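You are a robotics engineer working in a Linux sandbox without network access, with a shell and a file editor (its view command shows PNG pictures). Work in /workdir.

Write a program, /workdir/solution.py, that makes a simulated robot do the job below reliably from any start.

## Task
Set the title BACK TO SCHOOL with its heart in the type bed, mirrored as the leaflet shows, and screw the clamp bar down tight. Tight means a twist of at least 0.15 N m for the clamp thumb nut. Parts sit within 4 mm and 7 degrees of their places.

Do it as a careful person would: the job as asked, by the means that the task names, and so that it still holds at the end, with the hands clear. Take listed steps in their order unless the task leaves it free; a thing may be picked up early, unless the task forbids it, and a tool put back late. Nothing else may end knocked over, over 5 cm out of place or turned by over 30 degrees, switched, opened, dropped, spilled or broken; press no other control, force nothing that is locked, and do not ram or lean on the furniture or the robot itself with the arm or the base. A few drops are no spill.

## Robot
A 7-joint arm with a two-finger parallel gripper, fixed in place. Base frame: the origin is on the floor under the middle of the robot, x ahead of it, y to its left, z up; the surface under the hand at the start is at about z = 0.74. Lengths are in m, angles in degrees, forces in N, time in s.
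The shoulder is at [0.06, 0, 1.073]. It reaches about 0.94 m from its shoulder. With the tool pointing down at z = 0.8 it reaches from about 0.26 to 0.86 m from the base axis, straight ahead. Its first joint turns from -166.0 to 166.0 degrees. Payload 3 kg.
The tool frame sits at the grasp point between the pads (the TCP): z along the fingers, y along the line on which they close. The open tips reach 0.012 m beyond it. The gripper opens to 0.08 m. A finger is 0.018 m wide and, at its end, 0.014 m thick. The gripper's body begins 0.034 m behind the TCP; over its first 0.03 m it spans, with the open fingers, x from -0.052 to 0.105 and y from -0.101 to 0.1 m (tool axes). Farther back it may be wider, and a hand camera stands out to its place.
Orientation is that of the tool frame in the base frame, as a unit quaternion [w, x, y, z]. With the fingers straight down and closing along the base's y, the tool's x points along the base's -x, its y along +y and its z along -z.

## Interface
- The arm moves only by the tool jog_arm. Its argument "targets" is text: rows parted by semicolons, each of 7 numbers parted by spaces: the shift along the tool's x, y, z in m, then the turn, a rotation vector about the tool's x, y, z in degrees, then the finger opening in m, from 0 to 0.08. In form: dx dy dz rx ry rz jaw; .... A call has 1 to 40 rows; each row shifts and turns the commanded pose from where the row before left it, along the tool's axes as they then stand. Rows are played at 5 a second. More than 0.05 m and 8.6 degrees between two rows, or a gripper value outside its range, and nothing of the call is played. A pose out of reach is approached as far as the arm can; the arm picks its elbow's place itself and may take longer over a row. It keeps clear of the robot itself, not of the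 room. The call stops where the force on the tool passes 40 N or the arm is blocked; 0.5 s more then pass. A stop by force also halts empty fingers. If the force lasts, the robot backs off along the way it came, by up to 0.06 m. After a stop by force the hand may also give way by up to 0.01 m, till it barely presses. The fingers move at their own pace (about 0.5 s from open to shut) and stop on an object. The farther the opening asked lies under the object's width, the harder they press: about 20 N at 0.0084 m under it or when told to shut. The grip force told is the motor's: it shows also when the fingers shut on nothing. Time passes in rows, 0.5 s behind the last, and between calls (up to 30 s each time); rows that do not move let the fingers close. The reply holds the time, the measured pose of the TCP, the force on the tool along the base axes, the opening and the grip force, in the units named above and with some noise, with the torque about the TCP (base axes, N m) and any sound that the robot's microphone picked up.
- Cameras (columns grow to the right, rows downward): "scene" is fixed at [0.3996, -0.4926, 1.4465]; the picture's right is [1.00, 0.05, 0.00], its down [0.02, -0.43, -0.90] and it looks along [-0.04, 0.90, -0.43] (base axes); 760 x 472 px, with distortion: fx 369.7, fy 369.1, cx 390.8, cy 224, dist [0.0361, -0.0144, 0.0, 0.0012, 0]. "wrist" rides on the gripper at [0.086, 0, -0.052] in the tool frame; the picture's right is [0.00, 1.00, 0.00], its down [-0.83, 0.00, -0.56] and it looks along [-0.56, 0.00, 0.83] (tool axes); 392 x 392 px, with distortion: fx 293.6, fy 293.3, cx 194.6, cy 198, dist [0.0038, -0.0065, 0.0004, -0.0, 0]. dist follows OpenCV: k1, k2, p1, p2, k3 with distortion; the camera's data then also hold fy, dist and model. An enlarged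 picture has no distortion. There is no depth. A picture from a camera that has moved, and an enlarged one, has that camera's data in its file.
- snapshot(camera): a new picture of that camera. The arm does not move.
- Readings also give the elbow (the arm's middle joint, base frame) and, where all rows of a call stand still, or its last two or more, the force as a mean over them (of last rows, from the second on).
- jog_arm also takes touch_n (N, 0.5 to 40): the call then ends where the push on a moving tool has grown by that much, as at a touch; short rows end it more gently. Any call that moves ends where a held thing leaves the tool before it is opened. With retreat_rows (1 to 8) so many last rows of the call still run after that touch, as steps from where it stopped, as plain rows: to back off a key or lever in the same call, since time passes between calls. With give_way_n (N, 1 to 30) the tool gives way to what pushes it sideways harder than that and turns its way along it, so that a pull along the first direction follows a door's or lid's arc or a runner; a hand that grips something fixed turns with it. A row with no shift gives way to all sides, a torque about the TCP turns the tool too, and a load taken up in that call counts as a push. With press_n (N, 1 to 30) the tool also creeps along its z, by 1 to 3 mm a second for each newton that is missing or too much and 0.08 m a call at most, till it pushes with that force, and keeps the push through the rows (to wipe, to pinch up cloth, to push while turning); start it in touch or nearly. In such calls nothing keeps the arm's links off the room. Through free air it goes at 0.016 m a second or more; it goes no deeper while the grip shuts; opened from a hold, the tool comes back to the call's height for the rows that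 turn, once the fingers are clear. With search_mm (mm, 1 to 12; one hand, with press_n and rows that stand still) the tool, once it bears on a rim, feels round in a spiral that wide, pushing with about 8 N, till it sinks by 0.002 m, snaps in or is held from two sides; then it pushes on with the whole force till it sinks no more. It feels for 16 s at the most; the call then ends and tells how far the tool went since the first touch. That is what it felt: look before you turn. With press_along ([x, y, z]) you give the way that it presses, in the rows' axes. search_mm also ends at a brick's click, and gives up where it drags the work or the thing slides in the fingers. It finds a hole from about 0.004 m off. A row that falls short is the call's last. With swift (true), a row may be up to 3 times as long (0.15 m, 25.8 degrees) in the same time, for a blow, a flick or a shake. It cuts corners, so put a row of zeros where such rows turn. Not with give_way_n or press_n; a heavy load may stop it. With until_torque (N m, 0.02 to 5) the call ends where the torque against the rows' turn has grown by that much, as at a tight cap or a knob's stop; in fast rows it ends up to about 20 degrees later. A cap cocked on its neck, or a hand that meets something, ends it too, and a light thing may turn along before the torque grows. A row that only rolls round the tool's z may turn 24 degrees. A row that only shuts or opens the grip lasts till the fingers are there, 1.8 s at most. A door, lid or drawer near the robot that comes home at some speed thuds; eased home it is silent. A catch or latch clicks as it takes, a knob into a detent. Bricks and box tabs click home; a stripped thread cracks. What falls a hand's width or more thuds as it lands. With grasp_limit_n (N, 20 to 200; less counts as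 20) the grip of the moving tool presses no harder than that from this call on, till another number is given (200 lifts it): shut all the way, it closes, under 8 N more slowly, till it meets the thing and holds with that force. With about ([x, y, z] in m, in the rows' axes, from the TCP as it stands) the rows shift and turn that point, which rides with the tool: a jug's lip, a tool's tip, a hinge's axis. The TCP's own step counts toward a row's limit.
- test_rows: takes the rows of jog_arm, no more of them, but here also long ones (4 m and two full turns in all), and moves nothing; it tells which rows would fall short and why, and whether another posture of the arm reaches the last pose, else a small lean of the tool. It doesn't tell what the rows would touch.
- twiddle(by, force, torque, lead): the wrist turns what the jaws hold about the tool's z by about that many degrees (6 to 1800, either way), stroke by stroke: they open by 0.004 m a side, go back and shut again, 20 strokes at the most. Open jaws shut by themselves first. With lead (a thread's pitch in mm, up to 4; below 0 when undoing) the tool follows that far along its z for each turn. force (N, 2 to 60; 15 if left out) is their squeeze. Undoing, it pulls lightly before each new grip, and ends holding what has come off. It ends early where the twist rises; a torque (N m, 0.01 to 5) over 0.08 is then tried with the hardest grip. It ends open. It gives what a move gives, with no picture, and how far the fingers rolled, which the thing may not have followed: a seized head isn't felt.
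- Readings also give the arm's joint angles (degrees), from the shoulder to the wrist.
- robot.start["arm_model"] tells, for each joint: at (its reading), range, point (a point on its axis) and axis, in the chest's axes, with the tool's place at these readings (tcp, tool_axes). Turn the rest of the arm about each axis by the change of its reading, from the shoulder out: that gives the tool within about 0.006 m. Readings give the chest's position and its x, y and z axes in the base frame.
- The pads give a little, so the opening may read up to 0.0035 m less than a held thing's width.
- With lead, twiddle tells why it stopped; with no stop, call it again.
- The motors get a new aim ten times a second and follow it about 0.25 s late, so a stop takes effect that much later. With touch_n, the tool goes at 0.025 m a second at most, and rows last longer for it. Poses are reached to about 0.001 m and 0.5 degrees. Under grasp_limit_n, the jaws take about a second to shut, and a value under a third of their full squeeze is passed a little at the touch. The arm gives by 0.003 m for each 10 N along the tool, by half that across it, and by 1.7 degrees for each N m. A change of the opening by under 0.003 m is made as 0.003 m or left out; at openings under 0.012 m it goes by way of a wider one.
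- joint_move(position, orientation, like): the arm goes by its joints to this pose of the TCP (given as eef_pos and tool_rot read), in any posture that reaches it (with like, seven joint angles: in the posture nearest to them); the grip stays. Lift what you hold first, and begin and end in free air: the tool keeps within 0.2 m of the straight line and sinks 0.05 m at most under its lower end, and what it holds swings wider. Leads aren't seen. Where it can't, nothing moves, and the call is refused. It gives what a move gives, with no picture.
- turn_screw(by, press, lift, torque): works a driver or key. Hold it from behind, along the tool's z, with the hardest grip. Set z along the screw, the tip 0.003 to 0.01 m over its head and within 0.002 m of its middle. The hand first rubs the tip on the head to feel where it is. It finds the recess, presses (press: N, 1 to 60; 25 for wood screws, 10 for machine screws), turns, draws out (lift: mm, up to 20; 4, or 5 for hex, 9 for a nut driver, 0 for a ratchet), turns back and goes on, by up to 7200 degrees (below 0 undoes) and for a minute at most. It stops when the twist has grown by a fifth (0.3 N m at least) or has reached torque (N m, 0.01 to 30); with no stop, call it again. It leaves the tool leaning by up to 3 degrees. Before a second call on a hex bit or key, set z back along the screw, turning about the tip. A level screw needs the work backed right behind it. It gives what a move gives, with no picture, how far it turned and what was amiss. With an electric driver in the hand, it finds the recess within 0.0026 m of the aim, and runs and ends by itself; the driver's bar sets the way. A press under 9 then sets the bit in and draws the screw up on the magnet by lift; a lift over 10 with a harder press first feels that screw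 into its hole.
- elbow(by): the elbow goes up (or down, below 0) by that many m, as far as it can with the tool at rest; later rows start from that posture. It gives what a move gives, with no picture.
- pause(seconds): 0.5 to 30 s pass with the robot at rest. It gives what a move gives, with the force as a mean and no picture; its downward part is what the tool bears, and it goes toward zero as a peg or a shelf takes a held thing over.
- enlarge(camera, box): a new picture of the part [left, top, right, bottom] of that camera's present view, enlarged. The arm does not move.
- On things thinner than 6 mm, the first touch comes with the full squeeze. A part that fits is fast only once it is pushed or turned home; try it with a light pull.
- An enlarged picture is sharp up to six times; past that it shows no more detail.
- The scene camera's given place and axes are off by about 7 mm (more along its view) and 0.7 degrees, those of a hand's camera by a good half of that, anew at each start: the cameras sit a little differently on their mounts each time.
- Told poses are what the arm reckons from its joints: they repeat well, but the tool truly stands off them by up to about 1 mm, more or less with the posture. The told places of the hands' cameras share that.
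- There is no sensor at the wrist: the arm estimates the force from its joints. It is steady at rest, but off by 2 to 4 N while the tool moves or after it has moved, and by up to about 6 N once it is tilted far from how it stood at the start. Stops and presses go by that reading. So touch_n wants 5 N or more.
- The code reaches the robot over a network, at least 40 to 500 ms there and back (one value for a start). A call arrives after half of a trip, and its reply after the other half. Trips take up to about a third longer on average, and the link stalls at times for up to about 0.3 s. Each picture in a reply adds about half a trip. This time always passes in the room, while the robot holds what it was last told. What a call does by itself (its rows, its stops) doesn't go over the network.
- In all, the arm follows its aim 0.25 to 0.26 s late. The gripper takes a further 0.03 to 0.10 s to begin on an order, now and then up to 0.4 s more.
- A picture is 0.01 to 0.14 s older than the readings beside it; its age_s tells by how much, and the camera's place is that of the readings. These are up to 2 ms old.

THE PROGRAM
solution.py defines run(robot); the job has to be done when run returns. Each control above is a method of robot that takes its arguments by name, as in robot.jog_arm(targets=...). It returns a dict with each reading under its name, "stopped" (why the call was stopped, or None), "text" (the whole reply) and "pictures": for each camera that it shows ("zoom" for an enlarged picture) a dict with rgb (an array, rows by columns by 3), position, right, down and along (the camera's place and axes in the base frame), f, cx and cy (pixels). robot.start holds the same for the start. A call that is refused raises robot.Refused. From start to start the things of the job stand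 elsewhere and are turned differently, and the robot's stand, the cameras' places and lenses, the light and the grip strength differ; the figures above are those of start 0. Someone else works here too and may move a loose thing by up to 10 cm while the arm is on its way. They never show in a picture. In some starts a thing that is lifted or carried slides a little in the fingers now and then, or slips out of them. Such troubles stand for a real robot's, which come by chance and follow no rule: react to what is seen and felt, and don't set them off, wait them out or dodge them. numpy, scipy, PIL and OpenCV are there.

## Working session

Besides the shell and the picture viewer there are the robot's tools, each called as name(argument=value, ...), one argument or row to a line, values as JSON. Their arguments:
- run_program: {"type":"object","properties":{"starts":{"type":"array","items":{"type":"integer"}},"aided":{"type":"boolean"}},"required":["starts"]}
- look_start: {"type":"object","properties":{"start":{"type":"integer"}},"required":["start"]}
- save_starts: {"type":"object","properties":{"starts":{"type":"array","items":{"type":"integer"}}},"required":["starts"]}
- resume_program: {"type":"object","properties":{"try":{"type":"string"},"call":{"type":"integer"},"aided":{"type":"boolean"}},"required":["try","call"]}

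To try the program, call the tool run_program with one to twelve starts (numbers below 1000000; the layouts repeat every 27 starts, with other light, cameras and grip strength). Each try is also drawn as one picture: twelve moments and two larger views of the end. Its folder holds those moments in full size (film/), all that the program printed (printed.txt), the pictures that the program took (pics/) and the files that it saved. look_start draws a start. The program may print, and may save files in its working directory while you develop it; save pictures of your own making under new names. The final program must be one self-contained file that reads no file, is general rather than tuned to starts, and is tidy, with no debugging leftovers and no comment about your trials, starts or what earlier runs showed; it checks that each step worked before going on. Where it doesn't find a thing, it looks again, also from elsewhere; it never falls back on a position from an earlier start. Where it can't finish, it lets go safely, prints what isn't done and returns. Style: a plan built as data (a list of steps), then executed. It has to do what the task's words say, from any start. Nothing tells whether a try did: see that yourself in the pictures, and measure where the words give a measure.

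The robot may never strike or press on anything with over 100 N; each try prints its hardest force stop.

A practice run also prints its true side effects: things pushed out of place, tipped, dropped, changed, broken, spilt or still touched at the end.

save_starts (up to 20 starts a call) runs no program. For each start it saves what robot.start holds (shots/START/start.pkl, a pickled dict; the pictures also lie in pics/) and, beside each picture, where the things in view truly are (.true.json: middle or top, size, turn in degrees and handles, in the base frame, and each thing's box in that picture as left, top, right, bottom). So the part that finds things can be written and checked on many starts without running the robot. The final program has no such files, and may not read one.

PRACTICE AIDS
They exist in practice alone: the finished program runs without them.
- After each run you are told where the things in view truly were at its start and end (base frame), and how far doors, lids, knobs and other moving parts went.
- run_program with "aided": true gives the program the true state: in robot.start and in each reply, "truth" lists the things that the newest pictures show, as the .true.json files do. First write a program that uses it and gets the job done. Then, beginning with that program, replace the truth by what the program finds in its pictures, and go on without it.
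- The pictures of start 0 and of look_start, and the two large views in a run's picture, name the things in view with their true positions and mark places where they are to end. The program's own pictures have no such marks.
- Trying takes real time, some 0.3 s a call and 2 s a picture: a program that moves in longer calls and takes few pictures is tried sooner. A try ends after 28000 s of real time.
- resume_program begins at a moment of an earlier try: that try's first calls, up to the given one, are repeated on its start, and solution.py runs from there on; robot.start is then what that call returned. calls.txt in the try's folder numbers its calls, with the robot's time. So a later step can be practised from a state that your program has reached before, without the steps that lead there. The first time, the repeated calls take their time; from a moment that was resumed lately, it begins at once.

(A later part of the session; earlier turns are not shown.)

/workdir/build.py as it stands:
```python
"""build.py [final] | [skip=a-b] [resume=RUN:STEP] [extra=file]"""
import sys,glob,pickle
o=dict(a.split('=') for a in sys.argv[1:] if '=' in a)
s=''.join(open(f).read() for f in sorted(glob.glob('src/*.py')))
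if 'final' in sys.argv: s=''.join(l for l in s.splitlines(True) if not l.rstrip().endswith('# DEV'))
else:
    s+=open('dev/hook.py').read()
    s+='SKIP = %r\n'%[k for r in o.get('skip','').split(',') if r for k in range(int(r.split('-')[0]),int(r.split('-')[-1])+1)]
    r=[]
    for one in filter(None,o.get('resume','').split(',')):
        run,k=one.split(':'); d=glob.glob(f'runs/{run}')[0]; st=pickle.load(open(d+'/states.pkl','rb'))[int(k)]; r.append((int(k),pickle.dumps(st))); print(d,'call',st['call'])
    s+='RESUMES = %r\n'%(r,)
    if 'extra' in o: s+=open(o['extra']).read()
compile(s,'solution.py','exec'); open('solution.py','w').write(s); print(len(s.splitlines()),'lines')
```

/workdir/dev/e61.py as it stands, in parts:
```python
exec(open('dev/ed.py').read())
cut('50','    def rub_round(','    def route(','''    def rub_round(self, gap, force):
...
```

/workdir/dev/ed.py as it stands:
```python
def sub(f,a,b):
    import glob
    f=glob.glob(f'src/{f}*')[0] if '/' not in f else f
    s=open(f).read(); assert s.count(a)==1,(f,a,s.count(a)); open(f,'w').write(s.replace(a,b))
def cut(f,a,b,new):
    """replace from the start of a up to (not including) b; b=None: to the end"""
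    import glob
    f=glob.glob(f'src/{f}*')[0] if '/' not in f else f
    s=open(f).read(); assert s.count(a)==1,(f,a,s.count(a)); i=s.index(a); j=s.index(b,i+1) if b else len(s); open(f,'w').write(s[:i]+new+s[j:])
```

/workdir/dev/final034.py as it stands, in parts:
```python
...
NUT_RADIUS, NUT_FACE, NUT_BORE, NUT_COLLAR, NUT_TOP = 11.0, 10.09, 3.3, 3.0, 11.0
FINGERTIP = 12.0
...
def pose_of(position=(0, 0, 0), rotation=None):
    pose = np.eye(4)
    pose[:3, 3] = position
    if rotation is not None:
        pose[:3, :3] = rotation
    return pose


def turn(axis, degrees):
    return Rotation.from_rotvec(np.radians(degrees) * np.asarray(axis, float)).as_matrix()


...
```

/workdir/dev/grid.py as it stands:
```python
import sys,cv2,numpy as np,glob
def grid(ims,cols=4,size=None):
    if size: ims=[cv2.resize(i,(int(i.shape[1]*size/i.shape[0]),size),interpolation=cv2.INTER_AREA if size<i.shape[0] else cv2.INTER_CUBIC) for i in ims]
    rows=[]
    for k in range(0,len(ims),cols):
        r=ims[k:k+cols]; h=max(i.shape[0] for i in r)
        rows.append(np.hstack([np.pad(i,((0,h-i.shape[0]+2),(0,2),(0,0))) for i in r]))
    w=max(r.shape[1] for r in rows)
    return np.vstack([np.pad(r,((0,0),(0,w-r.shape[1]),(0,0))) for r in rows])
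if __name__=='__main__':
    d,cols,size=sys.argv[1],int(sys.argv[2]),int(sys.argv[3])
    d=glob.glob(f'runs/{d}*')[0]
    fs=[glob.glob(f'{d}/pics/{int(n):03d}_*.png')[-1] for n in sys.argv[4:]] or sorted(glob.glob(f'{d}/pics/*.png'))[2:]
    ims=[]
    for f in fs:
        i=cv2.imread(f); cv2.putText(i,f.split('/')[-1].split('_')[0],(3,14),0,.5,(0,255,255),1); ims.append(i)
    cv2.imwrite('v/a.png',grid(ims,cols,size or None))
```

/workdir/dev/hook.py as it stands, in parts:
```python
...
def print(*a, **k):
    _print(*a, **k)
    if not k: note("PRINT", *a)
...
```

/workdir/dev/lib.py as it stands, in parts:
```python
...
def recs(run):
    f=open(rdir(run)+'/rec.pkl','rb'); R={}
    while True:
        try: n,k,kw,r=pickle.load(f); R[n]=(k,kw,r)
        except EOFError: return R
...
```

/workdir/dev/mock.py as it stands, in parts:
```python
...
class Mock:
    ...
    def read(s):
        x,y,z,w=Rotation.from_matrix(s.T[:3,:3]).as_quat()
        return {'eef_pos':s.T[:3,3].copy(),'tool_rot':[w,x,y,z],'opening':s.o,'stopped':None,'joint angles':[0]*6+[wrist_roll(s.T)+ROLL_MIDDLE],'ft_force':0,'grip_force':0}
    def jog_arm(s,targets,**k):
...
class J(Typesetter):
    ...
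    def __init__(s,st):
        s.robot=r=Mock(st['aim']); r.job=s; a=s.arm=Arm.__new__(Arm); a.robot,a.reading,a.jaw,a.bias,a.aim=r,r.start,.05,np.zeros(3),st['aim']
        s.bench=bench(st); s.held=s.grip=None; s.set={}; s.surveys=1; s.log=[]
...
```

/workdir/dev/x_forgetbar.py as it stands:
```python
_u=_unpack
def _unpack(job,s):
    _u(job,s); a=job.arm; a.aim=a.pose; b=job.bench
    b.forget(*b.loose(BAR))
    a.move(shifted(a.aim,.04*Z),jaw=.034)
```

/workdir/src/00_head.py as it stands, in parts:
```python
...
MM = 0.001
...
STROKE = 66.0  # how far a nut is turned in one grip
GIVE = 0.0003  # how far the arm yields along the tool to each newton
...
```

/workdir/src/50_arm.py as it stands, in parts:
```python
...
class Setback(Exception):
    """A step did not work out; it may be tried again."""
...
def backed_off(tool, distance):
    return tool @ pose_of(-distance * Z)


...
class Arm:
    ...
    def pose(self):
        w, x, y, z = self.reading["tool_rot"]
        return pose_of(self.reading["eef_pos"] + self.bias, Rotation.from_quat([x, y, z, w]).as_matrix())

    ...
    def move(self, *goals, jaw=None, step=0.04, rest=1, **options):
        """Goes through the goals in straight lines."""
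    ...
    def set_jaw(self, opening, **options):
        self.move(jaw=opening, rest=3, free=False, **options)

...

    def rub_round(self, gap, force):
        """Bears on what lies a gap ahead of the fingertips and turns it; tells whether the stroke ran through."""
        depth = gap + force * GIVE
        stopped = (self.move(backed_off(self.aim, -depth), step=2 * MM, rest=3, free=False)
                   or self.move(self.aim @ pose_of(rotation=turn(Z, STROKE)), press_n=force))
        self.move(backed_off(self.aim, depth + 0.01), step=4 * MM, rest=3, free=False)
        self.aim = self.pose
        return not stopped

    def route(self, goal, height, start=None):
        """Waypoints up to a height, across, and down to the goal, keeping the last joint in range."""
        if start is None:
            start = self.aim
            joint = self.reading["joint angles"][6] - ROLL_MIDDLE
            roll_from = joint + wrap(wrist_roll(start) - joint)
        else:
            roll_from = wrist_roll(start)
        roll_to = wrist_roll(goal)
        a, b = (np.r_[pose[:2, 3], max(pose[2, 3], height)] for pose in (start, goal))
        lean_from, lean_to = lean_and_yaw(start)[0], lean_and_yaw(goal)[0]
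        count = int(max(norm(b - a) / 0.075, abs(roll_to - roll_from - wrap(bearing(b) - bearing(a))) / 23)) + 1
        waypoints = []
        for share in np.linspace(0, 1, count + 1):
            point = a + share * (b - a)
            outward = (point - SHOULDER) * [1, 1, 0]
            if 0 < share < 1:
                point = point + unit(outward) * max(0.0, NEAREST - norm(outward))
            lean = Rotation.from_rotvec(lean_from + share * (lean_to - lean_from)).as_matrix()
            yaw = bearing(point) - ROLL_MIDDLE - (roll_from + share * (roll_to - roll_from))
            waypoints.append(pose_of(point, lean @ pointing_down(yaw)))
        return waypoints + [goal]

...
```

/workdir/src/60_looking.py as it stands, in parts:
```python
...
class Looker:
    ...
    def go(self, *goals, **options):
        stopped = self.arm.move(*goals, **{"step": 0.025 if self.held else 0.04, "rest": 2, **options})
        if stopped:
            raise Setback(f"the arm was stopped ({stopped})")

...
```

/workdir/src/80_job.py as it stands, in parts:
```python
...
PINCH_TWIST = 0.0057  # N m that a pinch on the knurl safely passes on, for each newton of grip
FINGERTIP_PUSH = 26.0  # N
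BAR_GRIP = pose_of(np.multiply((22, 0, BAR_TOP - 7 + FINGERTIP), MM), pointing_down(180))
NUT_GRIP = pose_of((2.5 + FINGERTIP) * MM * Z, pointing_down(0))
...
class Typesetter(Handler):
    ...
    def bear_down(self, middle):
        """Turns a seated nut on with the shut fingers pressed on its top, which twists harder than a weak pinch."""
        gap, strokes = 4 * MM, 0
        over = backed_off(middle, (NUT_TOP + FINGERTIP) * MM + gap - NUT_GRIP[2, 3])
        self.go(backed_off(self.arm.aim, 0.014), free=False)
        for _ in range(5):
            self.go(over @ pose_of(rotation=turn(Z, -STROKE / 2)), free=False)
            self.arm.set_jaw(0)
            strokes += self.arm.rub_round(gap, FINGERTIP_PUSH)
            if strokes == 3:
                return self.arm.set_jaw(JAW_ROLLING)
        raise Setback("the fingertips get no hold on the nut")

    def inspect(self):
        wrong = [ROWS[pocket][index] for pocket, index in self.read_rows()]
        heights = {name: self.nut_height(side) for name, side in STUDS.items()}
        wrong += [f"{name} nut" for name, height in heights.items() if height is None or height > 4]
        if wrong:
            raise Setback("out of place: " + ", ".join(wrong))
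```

```bash
cd /workdir && grep -E "stopped|===|PRINT| nut " runs/042_start258/notes.txt | cut -c1-170; cat > dev/t61.py <<'E'
exec(open('dev/lib.py').read())
for run in sys.argv[1:]:
    R=recs(run)
    for k in sorted(R):
        n,kw,r=R[k]
        if n!='jog_arm': continue
        rows=np.array([[float(v) for v in x.split()] for x in kw['targets'].split(';')])
        if kw.get('press_n',0)>10 or 'limit' in (r['stopped'] or ''):
            print(run,k,'dz',round(rows[:,2].sum()*1000,1),'roll',round(rows[:,5].sum()),'jaw',rows[-1,6],kw.get('press_n'),R[k-1][2].get('ft_force'),'->',r['ft_force'],'z',R[k-1][2].get('eef_pos',[0]*3)[2],r['eef_pos'][2],'op',r['opening'],(r['stopped'] or '')[:70])
E
python3 dev/t61.py 042_start258
```

```text
#657 nut [-1.07 -0.1   0.69 -0.04  0.1   0.  ] 0.9125
#712 === tighten
#716 nut [-0.98 -0.16  2.61 -0.26  0.17  0.  ] 0.9109
#725 nut [-0.6  -0.22  0.74 -0.09 -0.03 -0.  ] 0.914
#726 stopped: the twist at the wrist rose to the torque asked for
#731 nut [-0.68 -0.2   0.89 -0.12 -0.01 -0.  ] 0.9071
#732 stopped: the twist at the wrist rose to the torque asked for
#741 stopped: stopped in row 2: the force on the tool passed its limit at 46 N (the readings are from after the stop); the commanded pose is now the measured one
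#757 PRINT -1 59 -45 88 True 66 [0.5, 0.413, 0.759]
#761 nut [-0.24 -0.12  0.75  0.02  0.22  0.  ] 0.9084
#816 === tighten
#820 nut [-0.19 -0.1   2.57 -0.14  0.22 -0.  ] 0.9127
#829 nut [-0.7  -0.06  0.64 -0.01  0.05  0.  ] 0.9161
#830 stopped: the twist at the wrist rose to the torque asked for
#835 nut [-0.85 -0.    0.63 -0.03  0.12 -0.  ] 0.9179
#836 stopped: the twist at the wrist rose to the torque asked for
#861 PRINT 1 51 -56 70 True 64 [0.5, 0.415, 0.759]
#865 nut [-0.82 -0.06  0.83 -0.23  0.22  0.  ] 0.9088
#920 === tighten
#924 nut [-0.75 -0.05  0.65 -0.09  0.12 -0.  ] 0.9085
#927 stopped: the twist at the wrist rose to the torque asked for
#932 nut [-0.71 -0.24  0.86 -0.19  0.08 -0.  ] 0.9063
#933 stopped: the twist at the wrist rose to the torque asked for
#942 stopped: stopped in row 2: the force on the tool passed its limit at 40 N (the readings are from after the stop); the commanded pose is now the measured one
#947 stopped: stopped in row 2: the force on the tool passed its limit at 40 N (the readings are from after the stop); the commanded pose is now the measured one
#952 stopped: stopped in row 2: the force on the tool passed its limit at 40 N (the readings are from after the stop); the commanded pose is now the measured one
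#958 PRINT -1 66 62 60 True 68 [0.501, 0.415, 0.759]
#962 nut [-0.11 -0.02  0.59  0.04  0.26 -0.  ] 0.9075
#1017 === tighten
#1021 nut [-0.26 -0.06  0.78 -0.07  0.36  0.  ] 0.9069
#1024 stopped: the twist at the wrist rose to the torque asked for
#1029 nut [-0.83 -0.08  0.71 -0.12  0.1  -0.  ] 0.9163
#1030 stopped: the twist at the wrist rose to the torque asked for
#1055 PRINT 1 63 63 55 True 64 [0.501, 0.416, 0.759]
#1055 PRINT The title is set and clamped.
#1055 ===== 25 None robot 2502s real 1590s
042_start258 740 dz 0.0 roll 66 jaw 0.0 26.0 [-5.1, -7.2, 24.9] -> [-6.1, -6.1, 27.5] z 0.7846 0.7845 op 0.0 
042_start258 741 dz -21.8 roll 0 jaw 0.0 None [-6.1, -6.1, 27.5] -> [0.6, -0.6, 2.0] z 0.7845 0.7846 op 0.0 stopped in row 2: the force on the tool passed its limit at 46 N (the 
042_start258 745 dz 0.0 roll 66 jaw 0.0 26.0 [-7.0, -8.9, 26.2] -> [-3.8, -3.9, 28.0] z 0.7845 0.7847 op 0.0004 
042_start258 750 dz 0.0 roll 66 jaw 0.0 26.0 [-5.0, -5.1, 25.2] -> [-1.2, -4.5, 25.7] z 0.7846 0.7848 op 0.0004 
042_start258 844 dz 0.0 roll 66 jaw 0.0 26.0 [-3.7, -4.9, 15.6] -> [-3.0, -14.7, 26.8] z 0.7902 0.79 op 0.0 
042_start258 849 dz 0.0 roll 66 jaw 0.0 26.0 [-4.0, -5.3, 15.7] -> [0.0, -13.3, 25.2] z 0.7902 0.7903 op 0.0 
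042_start258 854 dz 0.0 roll 66 jaw 0.0 26.0 [-3.9, -4.6, 15.3] -> [-0.8, -11.2, 26.6] z 0.7903 0.7901 op 0.0 
042_start258 941 dz 0.0 roll 66 jaw 0.0 26.0 [-6.5, -5.6, 24.5] -> [-3.9, -5.6, 28.6] z 0.7847 0.7845 op 0.0 
042_start258 942 dz -21.8 roll 0 jaw 0.0 None [-3.9, -5.6, 28.6] -> [-0.9, -0.9, 2.2] z 0.7845 0.7846 op 0.0 stopped in row 2: the force on the tool passed its limit at 40 N (the 
042_start258 946 dz 0.0 roll 66 jaw 0.0 26.0 [-5.8, -6.2, 24.7] -> [-0.5, -2.8, 26.0] z 0.7846 0.7846 op 0.0004 
042_start258 947 dz -21.8 roll 0 jaw 0.0 None [-0.5, -2.8, 26.0] -> [-0.1, -0.3, 2.4] z 0.7846 0.7845 op 0.0 stopped in row 2: the force on the tool passed its limit at 40 N (the 
042_start258 951 dz 0.0 roll 66 jaw 0.0 26.0 [-6.5, -6.7, 24.2] -> [-2.8, -5.0, 26.2] z 0.7845 0.7848 op 0.0008 
042_start258 952 dz -21.8 roll 0 jaw 0.0 None [-2.8, -5.0, 26.2] -> [-2.0, -1.4, 3.3] z 0.7848 0.7848 op 0.0 stopped in row 2: the force on the tool passed its limit at 40 N (the 
042_start258 1038 dz 0.0 roll 66 jaw 0.0 26.0 [-3.8, -4.0, 14.5] -> [1.8, -10.8, 25.6] z 0.7901 0.7902 op 0.0 
042_start258 1043 dz 0.0 roll 66 jaw 0.0 26.0 [-4.7, -4.9, 15.3] -> [3.7, -11.5, 26.0] z 0.7903 0.7903 op 0.0 
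042_start258 1048 dz 0.0 roll 66 jaw 0.0 26.0 [-2.4, -4.9, 14.2] -> [4.0, -10.9, 24.6] z 0.7902 0.79 op 0.0 
```

```bash
cd /workdir
cat > dev/e62.py <<'E'
exec(open('dev/ed.py').read())
cut('50','    def rub_round(','    def route(','''    def rub_round(self, force):
        """Bears on what lies just ahead of the fingertips and turns it; tells whether the stroke ran through."""
        start, stroke, done = self.aim, pose_of(rotation=turn(Z, STROKE)), False
        for _ in range(5):
            missing = force + self.pose[:3, 2] @ self.reading["ft_force"]
            if missing < 3:
                done = not self.move(self.aim @ stroke, free=False)
                break
            if self.move(backed_off(self.aim, -missing * GIVE), step=2 * MM, rest=3, free=False):
                break
        self.move(start @ stroke if done else start, rest=3, free=False)
        return done

''')
cut('80','        gap, strokes = 4 * MM, 0','    def inspect(','''        over, strokes = backed_off(middle, (NUT_TOP + 4 + FINGERTIP) * MM - NUT_GRIP[2, 3]), 0
        self.go(backed_off(self.arm.aim, 0.014), free=False)
        self.arm.set_jaw(0)
        for _ in range(5):
            self.go(over @ pose_of(rotation=turn(Z, -STROKE / 2)), free=False)
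            strokes += self.arm.rub_round(FINGERTIP_PUSH)
            if strokes == 3:
                return self.arm.set_jaw(2 * NUT_RADIUS * MM)
        raise Setback("the fingertips get no hold on the nut")

''')
E
python3 dev/e62.py && python3 build.py resume=035_start258:24 skip=24 extra=dev/x_rub2.py
```

```text
runs/035_start258 call 652
2221 lines
```

resume_program(
  try="035_start258",
  call=652,
  aided=true,
)

```text
start 258: the program ran to its end; ended at 2624 s after 447 calls; force stops 1, the hardest at 41 N; side effects: none; picture: runs/043_start258/film.png
truly, at the start (base frame, m): steel type bed middle [0.499, 0.414, 0.759], turned 46.0 degrees; letter b type block middle [0.61, 0.646, 0.758], turned 106.0 degrees; letter a type block middle [0.714, 0.284, 0.758], turned -173.0 degrees; letter c type block middle [0.507, 0.596, 0.758], turned 15.0 degrees; letter k type block middle [0.431, 0.601, 0.758], turned -117.0 degrees; heart type block middle [0.591, 0.254, 0.752], turned 93.0 degrees; letter t type block middle [0.534, 0.278, 0.752], turned -35.0 degrees; letter o type block middle [0.4, 0.568, 0.758], turned 114.0 degrees; letter s type block middle [0.736, 0.479, 0.758], turned 121.0 degrees; letter c type block middle [0.371, 0.497, 0.752], turned 170.0 degrees; letter h type block middle [0.75, 0.412, 0.758], turned -80.0 degrees; letter o type block middle [0.436, 0.525, 0.758], turned -87.0 degrees; letter o type block middle [0.882, 0.263, 0.752], turned 15.0 degrees; letter l type block middle [0.402, 0.71, 0.758], turned -51.0 degrees; black clamp bar middle [0.58, 0.58, 0.759], turned -45.0 degrees; clamp thumb nut middle [0.429, 0.668, 0.751], turned 29.0 degrees
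truly, at the end (base frame, m): steel type bed middle [0.503, 0.417, 0.759], turned 44.0 degrees; letter b type block middle [0.53, 0.472, 0.768], turned 44.0 degrees; letter a type block middle [0.517, 0.459, 0.768], turned 44.0 degrees; letter c type block middle [0.538, 0.422, 0.767], turned 44.0 degrees; letter k type block middle [0.489, 0.433, 0.767], turned 44.0 degrees; heart type block middle [0.475, 0.419, 0.766], turned 44.0 degrees; letter t type block middle [0.461, 0.405, 0.765], turned 44.0 degrees; letter o type block middle [0.511, 0.396, 0.766], turned 44.0 degrees; letter s type block middle [0.55, 0.433, 0.768], turned 44.0 degrees; letter c type block middle [0.503, 0.446, 0.767], turned 44.0 degrees; letter h type block middle [0.525, 0.409, 0.767], turned 44.0 degrees; letter o type block middle [0.447, 0.391, 0.765], turned -136.0 degrees; letter o type block middle [0.497, 0.382, 0.766], turned 44.0 degrees; letter l type block middle [0.484, 0.369, 0.765], turned 45.0 degrees; black clamp bar middle [0.502, 0.416, 0.767], turned 44.0 degrees; clamp thumb nut middle [0.426, 0.343, 0.767], turned -23.0 degrees
-1 59 -56 69 True 64 [0.5, 0.413, 0.759]
1 52 -55 73 True 60 [0.501, 0.415, 0.759]
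-1 64 58 56 True 67 [0.502, 0.415, 0.759]
1 60 -13 124 True 64 [0.503, 0.417, 0.759]
The title is set and clamped.
```

```bash
cd /workdir && grep -E "stopped|===|PRINT" runs/043_start258/notes.txt | cut -c1-170; sed -i "s/if kw.get('press_n',0)>10 or/if (rows[-1,6]==0 and rows[:,5].sum()>60) or/" dev/t61.py; python3 dev/t61.py 043_start258
```

```text
#712 === tighten
#732 stopped: the twist at the wrist rose to the torque asked for
#738 stopped: the twist at the wrist rose to the torque asked for
#767 PRINT -1 59 -56 69 True 64 [0.5, 0.413, 0.759]
#826 === tighten
#840 stopped: the twist at the wrist rose to the torque asked for
#846 stopped: the twist at the wrist rose to the torque asked for
#876 PRINT 1 52 -55 73 True 60 [0.501, 0.415, 0.759]
#935 === tighten
#948 stopped: the twist at the wrist rose to the torque asked for
#954 stopped: the twist at the wrist rose to the torque asked for
#974 stopped: stopped in row 6: the force on the tool passed its limit at 41 N (the readings are from after the stop); the commanded pose is now the measured one
#986 PRINT -1 64 58 56 True 67 [0.502, 0.415, 0.759]
#1045 === tighten
#1059 stopped: the twist at the wrist rose to the torque asked for
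#1065 stopped: the twist at the wrist rose to the torque asked for
#1097 PRINT 1 60 -13 124 True 64 [0.503, 0.417, 0.759]
#1097 PRINT The title is set and clamped.
#1097 ===== 25 None robot 2620s real 1820s
043_start258 667 dz 0.3 roll 60 jaw 0.0 None [0.0, -0.2, -0.3] -> [1.2, -0.3, 0.6] z 0.7878 0.7881 op 0.0 
043_start258 748 dz 0.0 roll 66 jaw 0.0 None [-4.1, -6.2, 24.2] -> [-1.3, -5.7, 23.5] z 0.7845 0.7845 op 0.0 
043_start258 754 dz 0.0 roll 66 jaw 0.0 None [-7.0, -6.8, 25.6] -> [-5.3, -4.1, 22.3] z 0.7844 0.7846 op 0.0 
043_start258 760 dz 0.0 roll 66 jaw 0.0 None [-6.6, -7.4, 26.7] -> [-1.6, -3.6, 22.1] z 0.7845 0.7846 op 0.0 
043_start258 781 dz -0.1 roll 60 jaw 0.0 None [-0.6, -0.7, 0.2] -> [0.4, -0.6, 1.1] z 0.7943 0.7943 op 0.0 
043_start258 857 dz 0.0 roll 66 jaw 0.0 None [-7.2, -7.6, 24.2] -> [-1.1, -10.7, 19.9] z 0.7901 0.79 op 0.0 
043_start258 863 dz 0.0 roll 66 jaw 0.0 None [-6.4, -7.1, 22.9] -> [-0.9, -11.4, 21.2] z 0.7901 0.7902 op 0.0 
043_start258 869 dz 0.0 roll 66 jaw 0.0 None [-5.8, -8.0, 23.5] -> [0.1, -11.1, 21.2] z 0.79 0.7902 op 0.0 
043_start258 963 dz 0.0 roll 66 jaw 0.0 None [-6.0, -6.9, 24.9] -> [-3.1, -6.3, 22.0] z 0.7845 0.7846 op 0.0 
043_start258 968 dz 0.0 roll 66 jaw 0.0 None [-6.3, -6.4, 24.1] -> [-0.5, -4.1, 22.1] z 0.7845 0.7845 op 0.0 
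043_start258 974 dz 0.0 roll 66 jaw 0.0 None [-3.5, -6.6, 24.2] -> [-0.5, -0.1, 0.5] z 0.7846 0.7846 op 0.0 stopped in row 6: the force on the tool passed its limit at 41 N (the 
043_start258 979 dz 0.0 roll 66 jaw 0.0 None [-5.0, -6.3, 23.0] -> [-1.8, -2.0, 19.6] z 0.7846 0.7845 op 0.0 
043_start258 1076 dz 0.0 roll 66 jaw 0.0 None [-4.7, -7.1, 24.3] -> [0.0, -10.0, 22.1] z 0.7901 0.7901 op 0.0 
043_start258 1083 dz 0.0 roll 66 jaw 0.0 None [-7.7, -8.9, 23.9] -> [0.4, -11.1, 22.7] z 0.7902 0.7902 op 0.0 
043_start258 1090 dz 0.0 roll 66 jaw 0.0 None [-4.2, -8.1, 24.4] -> [0.9, -9.1, 22.5] z 0.7901 0.7901 op 0.0 
```

```bash
cd /workdir && python3 - <<'E'
exec(open('dev/ed.py').read())
sub('80','if strokes == 3:','if strokes == 2:')
sub('80','FINGERTIP_PUSH = 26.0','FINGERTIP_PUSH = 25.0')
E
awk '/===== 18/,0' runs/035_start226/notes.txt | cut -c1-170 | head -24; sed -n 436,443p runs/035_start226/calls.txt | cut -c1-160; python3 build.py resume=035_start226:18 skip=20-24 extra=dev/x_forgetbar.py
```

```text
#428 ===== 18 lay the clamp bar on robot 794s real 611s
#432 grasp True [22. -0. 18.] [ 0. -0. -1.] 0.028 0.5969
#434 examine bar@[543.4 474.3 759. ] yaw -44.8 tilt 0.0 m 0.85 [ 0.12  0.42 -0.76 -0.    0.01  0.24]
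#435 grasp True [22.  0. 18.] [ 0.  0. -1.] 0.028 0.5976
#438 shut 0.0155 0.016 39.1 [-0.9   0.14 -0.26  0.06 -0.15 -0.1 ]
#439 stopped: stopped in row 6: the held thing left the tool; the commanded pose is now the measured one
#439 PRINT lay the clamp bar on: the arm was stopped (stopped in row 6: the held thing left the tool; the commanded pose is now the measured one)
#444 steel [np.float64(0.51), np.float64(0.56), np.float64(0.54), np.float64(0.56), np.float64(0.52), np.float64(0.63), np.float64(0.59), np.float64(0.52), np.float64(0.5
#448 grasp False [20.82  6.95  6.5 ] [ 0. -0. -1.] 0.02 0.5825
#450 examine bar@[561.9 437.4 751.7] yaw -40.2 tilt 90.4 m 0.48 [  5.24 -17.04  10.61 179.45  -8.34  -8.53]
#453 steel [np.float64(0.55), np.float64(0.53), np.float64(0.55), np.float64(0.5), np.float64(0.52), np.float64(0.51), np.float64(0.58), np.float64(0.51), np.float64(0.52
#456 steel [np.float64(0.57), np.float64(0.52), np.float64(0.59), np.float64(0.5), np.float64(0.51), np.float64(0.52), np.float64(0.59), np.float64(0.5), np.float64(0.55)
#466 identify E@[229.  625.  758.7] yaw -45.0 tilt 0.5 m 0.85
#467 identify N@[275.  671.5 757.5] yaw -45.2 tilt 0.8 m 0.86
#471 identify nut@[468.  654.5 750.8] yaw 30.2 tilt 0.9 m 0.90
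#475 identify nut@[703.9 456.2 750.3] yaw 180.0 tilt 1.1 m 0.91
#478 steel [np.float64(0.82), np.float64(0.82)] bed@[503.3 303.9 759.7] yaw 82.4 tilt 1.3 m 0.82
#478 steel [np.float64(0.51), np.float64(0.5), np.float64(0.54), np.float64(0.46), np.float64(0.44), np.float64(0.47), np.float64(0.45), np.float64(0.45), np.float64(0.42
#478 PRINT lay the clamp bar on: the bar is nowhere to be seen
#481 steel [] None
#491 identify N@[275.  672.4 757.5] yaw -44.5 tilt 1.5 m 0.89
#492 identify E@[228.8 625.9 758.3] yaw -44.7 tilt 1.5 m 0.89
#496 identify nut@[468.1 655.3 751.3] yaw 120.0 tilt 0.9 m 0.92
#503 identify nut@[702.9 455.4 752.2] yaw 150.0 tilt 0.9 m 0.92
436 829.3 s jog_arm
437 832.1 s jog_arm
438 833.8 s jog_arm
439 835.9 s jog_arm
440 838.3 s jog_arm
441 840.3 s jog_arm
442 840.7 s test_rows
443 845.5 s jog_arm
runs/035_start226 call 428
2202 lines
```

resume_program(
  try="035_start226",
  call=440,
  aided=true,
)

```text
start 226: the program ran to its end; ended at 1061 s after 73 calls; force stops 0; side effects: none; picture: runs/044_start226/film.png
truly, at the start (base frame, m): steel type bed middle [0.505, 0.304, 0.759], turned 82.0 degrees; letter b type block middle [0.633, 0.532, 0.758], turned -71.0 degrees; letter a type block middle [0.744, 0.056, 0.752], turned 111.0 degrees; letter c type block middle [0.641, 0.468, 0.758], turned -29.0 degrees; letter k type block middle [0.342, 0.53, 0.758], turned -59.0 degrees; heart type block middle [0.417, 0.165, 0.752], turned 44.0 degrees; letter t type block middle [0.605, 0.026, 0.752], turned -49.0 degrees; letter o type block middle [0.405, 0.443, 0.758], turned -131.0 degrees; letter s type block middle [0.704, 0.402, 0.758], turned 57.0 degrees; letter c type block middle [0.281, 0.502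, 0.758], turned -160.0 degrees; letter h type block middle [0.765, 0.264, 0.758], turned -167.0 degrees; letter o type block middle [0.314, 0.634, 0.758], turned -45.0 degrees; letter o type block middle [0.625, 0.134, 0.755], turned -77.0 degrees; letter l type block middle [0.398, 0.627, 0.758], turned -59.0 degrees; black clamp bar middle [0.544, 0.474, 0.759], turned -45.0 degrees; clamp thumb nut middle [0.469, 0.654, 0.751], turned 105.0 degrees
truly, at the end (base frame, m): steel type bed middle [0.504, 0.304, 0.759], turned 82.0 degrees; letter b type block middle [0.491, 0.366, 0.768], turned 82.0 degrees; letter a type block middle [0.488, 0.348, 0.768], turned 82.0 degrees; letter c type block middle [0.486, 0.329, 0.767], turned 82.0 degrees; letter k type block middle [0.483, 0.31, 0.767], turned 82.0 degrees; heart type block middle [0.481, 0.29, 0.766], turned 82.0 degrees; letter t type block middle [0.478, 0.27, 0.766], turned 82.0 degrees; letter o type block middle [0.475, 0.249, 0.766], turned -97.0 degrees; letter s type block middle [0.532, 0.348, 0.768], turned 82.0 degrees; letter c type block middle [0.53, 0.331, 0.768], turned 82.0 degrees; letter h type block middle [0.526, 0.313, 0.768], turned 82.0 degrees; letter o type block middle [0.522, 0.274, 0.767], turned -99.0 degrees; letter o type block middle [0.524, 0.293, 0.767], turned 82.0 degrees; letter l type block middle [0.519, 0.256, 0.767], turned 82.0 degrees; black clamp bar middle [0.503, 0.303, 0.768], turned -98.0 degrees; clamp thumb nut middle [0.469, 0.654, 0.751], turned 105.0 degrees
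The title is set and clamped.
```

```bash
cd /workdir; grep -vE "settle|steel" runs/044_start226/notes.txt | cut -c1-150; python3 build.py final && python3 dev/unused.py; grep -nE "note\(|DEV|dev_" solution.py; awk 'length>120' solution.py; sed -i "s/a.robot,a.reading,a.jaw/a.strength=20; a.robot,a.reading,a.jaw/; s/'ft_force':0/'ft_force':[0,0,25]/" dev/mock.py; timeout 560 python3 dev/mock.py 0 5 10 15 21 26
```

```text
#430 ===== 18 lay the clamp bar on robot 840s real 703s
#437 grasp False [ 3.08  7.09 10.13] [ 0.    0.29 -0.96] 0.03051 0.6501
#439 examine bar@[537.8 463.1 758.2] yaw -43.7 tilt 51.3 m 0.71 [ 0.15  0.58  0.32  5.4  -0.05  0.13]
#440 grasp False [0.12 9.03 9.44] [ 0.    0.35 -0.94] 0.02909 0.6643
#443 shut 0.0126 0.013 38.6 [ 0.12  0.24 -1.06  0.15 -0.02  0.02]
#445 set down [528.87 488.22 764.56] [-0.01  0.   -1.  ]
#447 stopped: stopped in row 14: the force on the tool changed by as much as was asked; the commanded pose now lies on the row's line, as far along as
#447 down [-0.06 -0.15 -0.45  0.03  0.08  0.08] stopped in row 14: the force on the tool changed by as much as was asked; the commanded pose now lies 
#454 grasp False [0.01 7.   6.5 ] [ 0.  0. -1.] 0.025 0.598
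#456 examine bar@[529.2 488.3 755.3] yaw -14.2 tilt 90.0 m 0.77 [ 0.61  0.82 -0.04 -0.03 -0.03 -0.87]
#461 roll [530.31 493.73 770.   178.63 -22.19   0.  ] [-0.49 -0.71 -1.98  0.    0.   -0.03] [0.1, -2.0, 2.4]
#471 grasp True [22.  0. 18.] [-0.03 -0.   -1.  ] 0.028 0.629
#473 examine bar@[534.  508.5 757.2] yaw -12.4 tilt 2.4 m 0.80 [ 0.29  0.08 -0.24 -0.    0.77  0.3 ]
#474 grasp True [22.  0. 18.] [-0.04 -0.   -1.  ] 0.028 0.631
#477 shut 0.0155 0.016 38.9 [ 0.04 -0.93 -0.68  0.19  0.09 -0.25]
#481 bed [-0.43  0.62  0.3  -0.04  0.05 -0.01] 0.8301
#482 in hand [-0.23 -0.09  1.18  0.23 -0.23  0.21] 0.8577 0.0155
#488 lower 14.71 [ 0.04 -0.35 14.39  0.02 -0.13  0.03] [-0.6, -0.2, -2.0]
#491 ===== 19 seat the clamp bar robot 1045s real 948s
#497 study [ 0.29 -0.57 -0.37  0.18  0.04  0.  ] [ 0.   -0.   -1.39 -0.45 -1.11 -0.  ] 0.8171
#499 bar [-0.66  1.12  0.41 -0.66  1.18  0.77] 0.7789
#499 PRINT The title is set and clamped.
#499 ===== 25 None robot 1054s real 958s
2115 lines
undefined set()
0 334 9s B B A C C K heart T T O S C H H O O L RAKE bar bar nut nut []
5 314 13s B B A C K heart T T T O S C H O O O L bar nut nut []
10 312 14s B B A A C K K heart T O S C H O O L L bar nut nut []
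15 312 11s B B A C K heart T O S S C H H O O O L bar nut nut []
21 273 0s B A C K heart T O S C H O O L bar nut nut []
26 314 8s B B A C K K heart T O S C H O O L L bar bar nut nut []
```

```bash
cd /workdir && ls runs | grep -E '^0(2[4-7]|34|35)_' | awk -F'start' '{print $2%27}' | sort -n | uniq -c | awk '{printf "L%s:%s ", $2,$1}'; echo; for s in 217 219 221 223 226 228 231 233 237 238 241 242; do echo -n "$((s%27)) "; done; cat dev/endpics.py
```

```text
L0:1 L1:3 L2:1 L3:4 L4:2 L5:5 L6:1 L7:4 L8:2 L9:2 L10:4 L11:3 L12:2 L13:1 L14:2 L15:5 L16:2 L17:2 L18:3 L19:1 L20:2 L21:3 L22:2 L23:1 L24:2 L25:2 L26:2 
1 3 5 7 10 12 15 17 21 22 25 26 import sys,glob,cv2,numpy as np
sys.path.insert(0,'dev'); from grid import grid
ims=[]
for d in sorted(glob.glob(f'runs/{sys.argv[1]}*')):
    fs=sorted(glob.glob(d+'/pics/*_zoom.png'),key=lambda f:int(f.split('/')[-1].split('_')[0]))
    g=lambda f,s:cv2.resize((255*(cv2.imread(f)/255.)**.7).astype('u1'),(s,s),interpolation=cv2.INTER_AREA)
    a=g(fs[-7],320); cv2.putText(a,d[-3:],(3,16),0,.6,(0,255,255),2)
    ims.append(np.hstack([a,np.vstack([g(fs[-2],160),g(fs[-1],160)])]))
cv2.imwrite('v/end.png',grid(ims,3))
```

```bash
cd /workdir && python3 build.py final && cp solution.py dev/final045.py && rm -rf dev/src045 && cp -r src dev/src045
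```

```text
2115 lines
```

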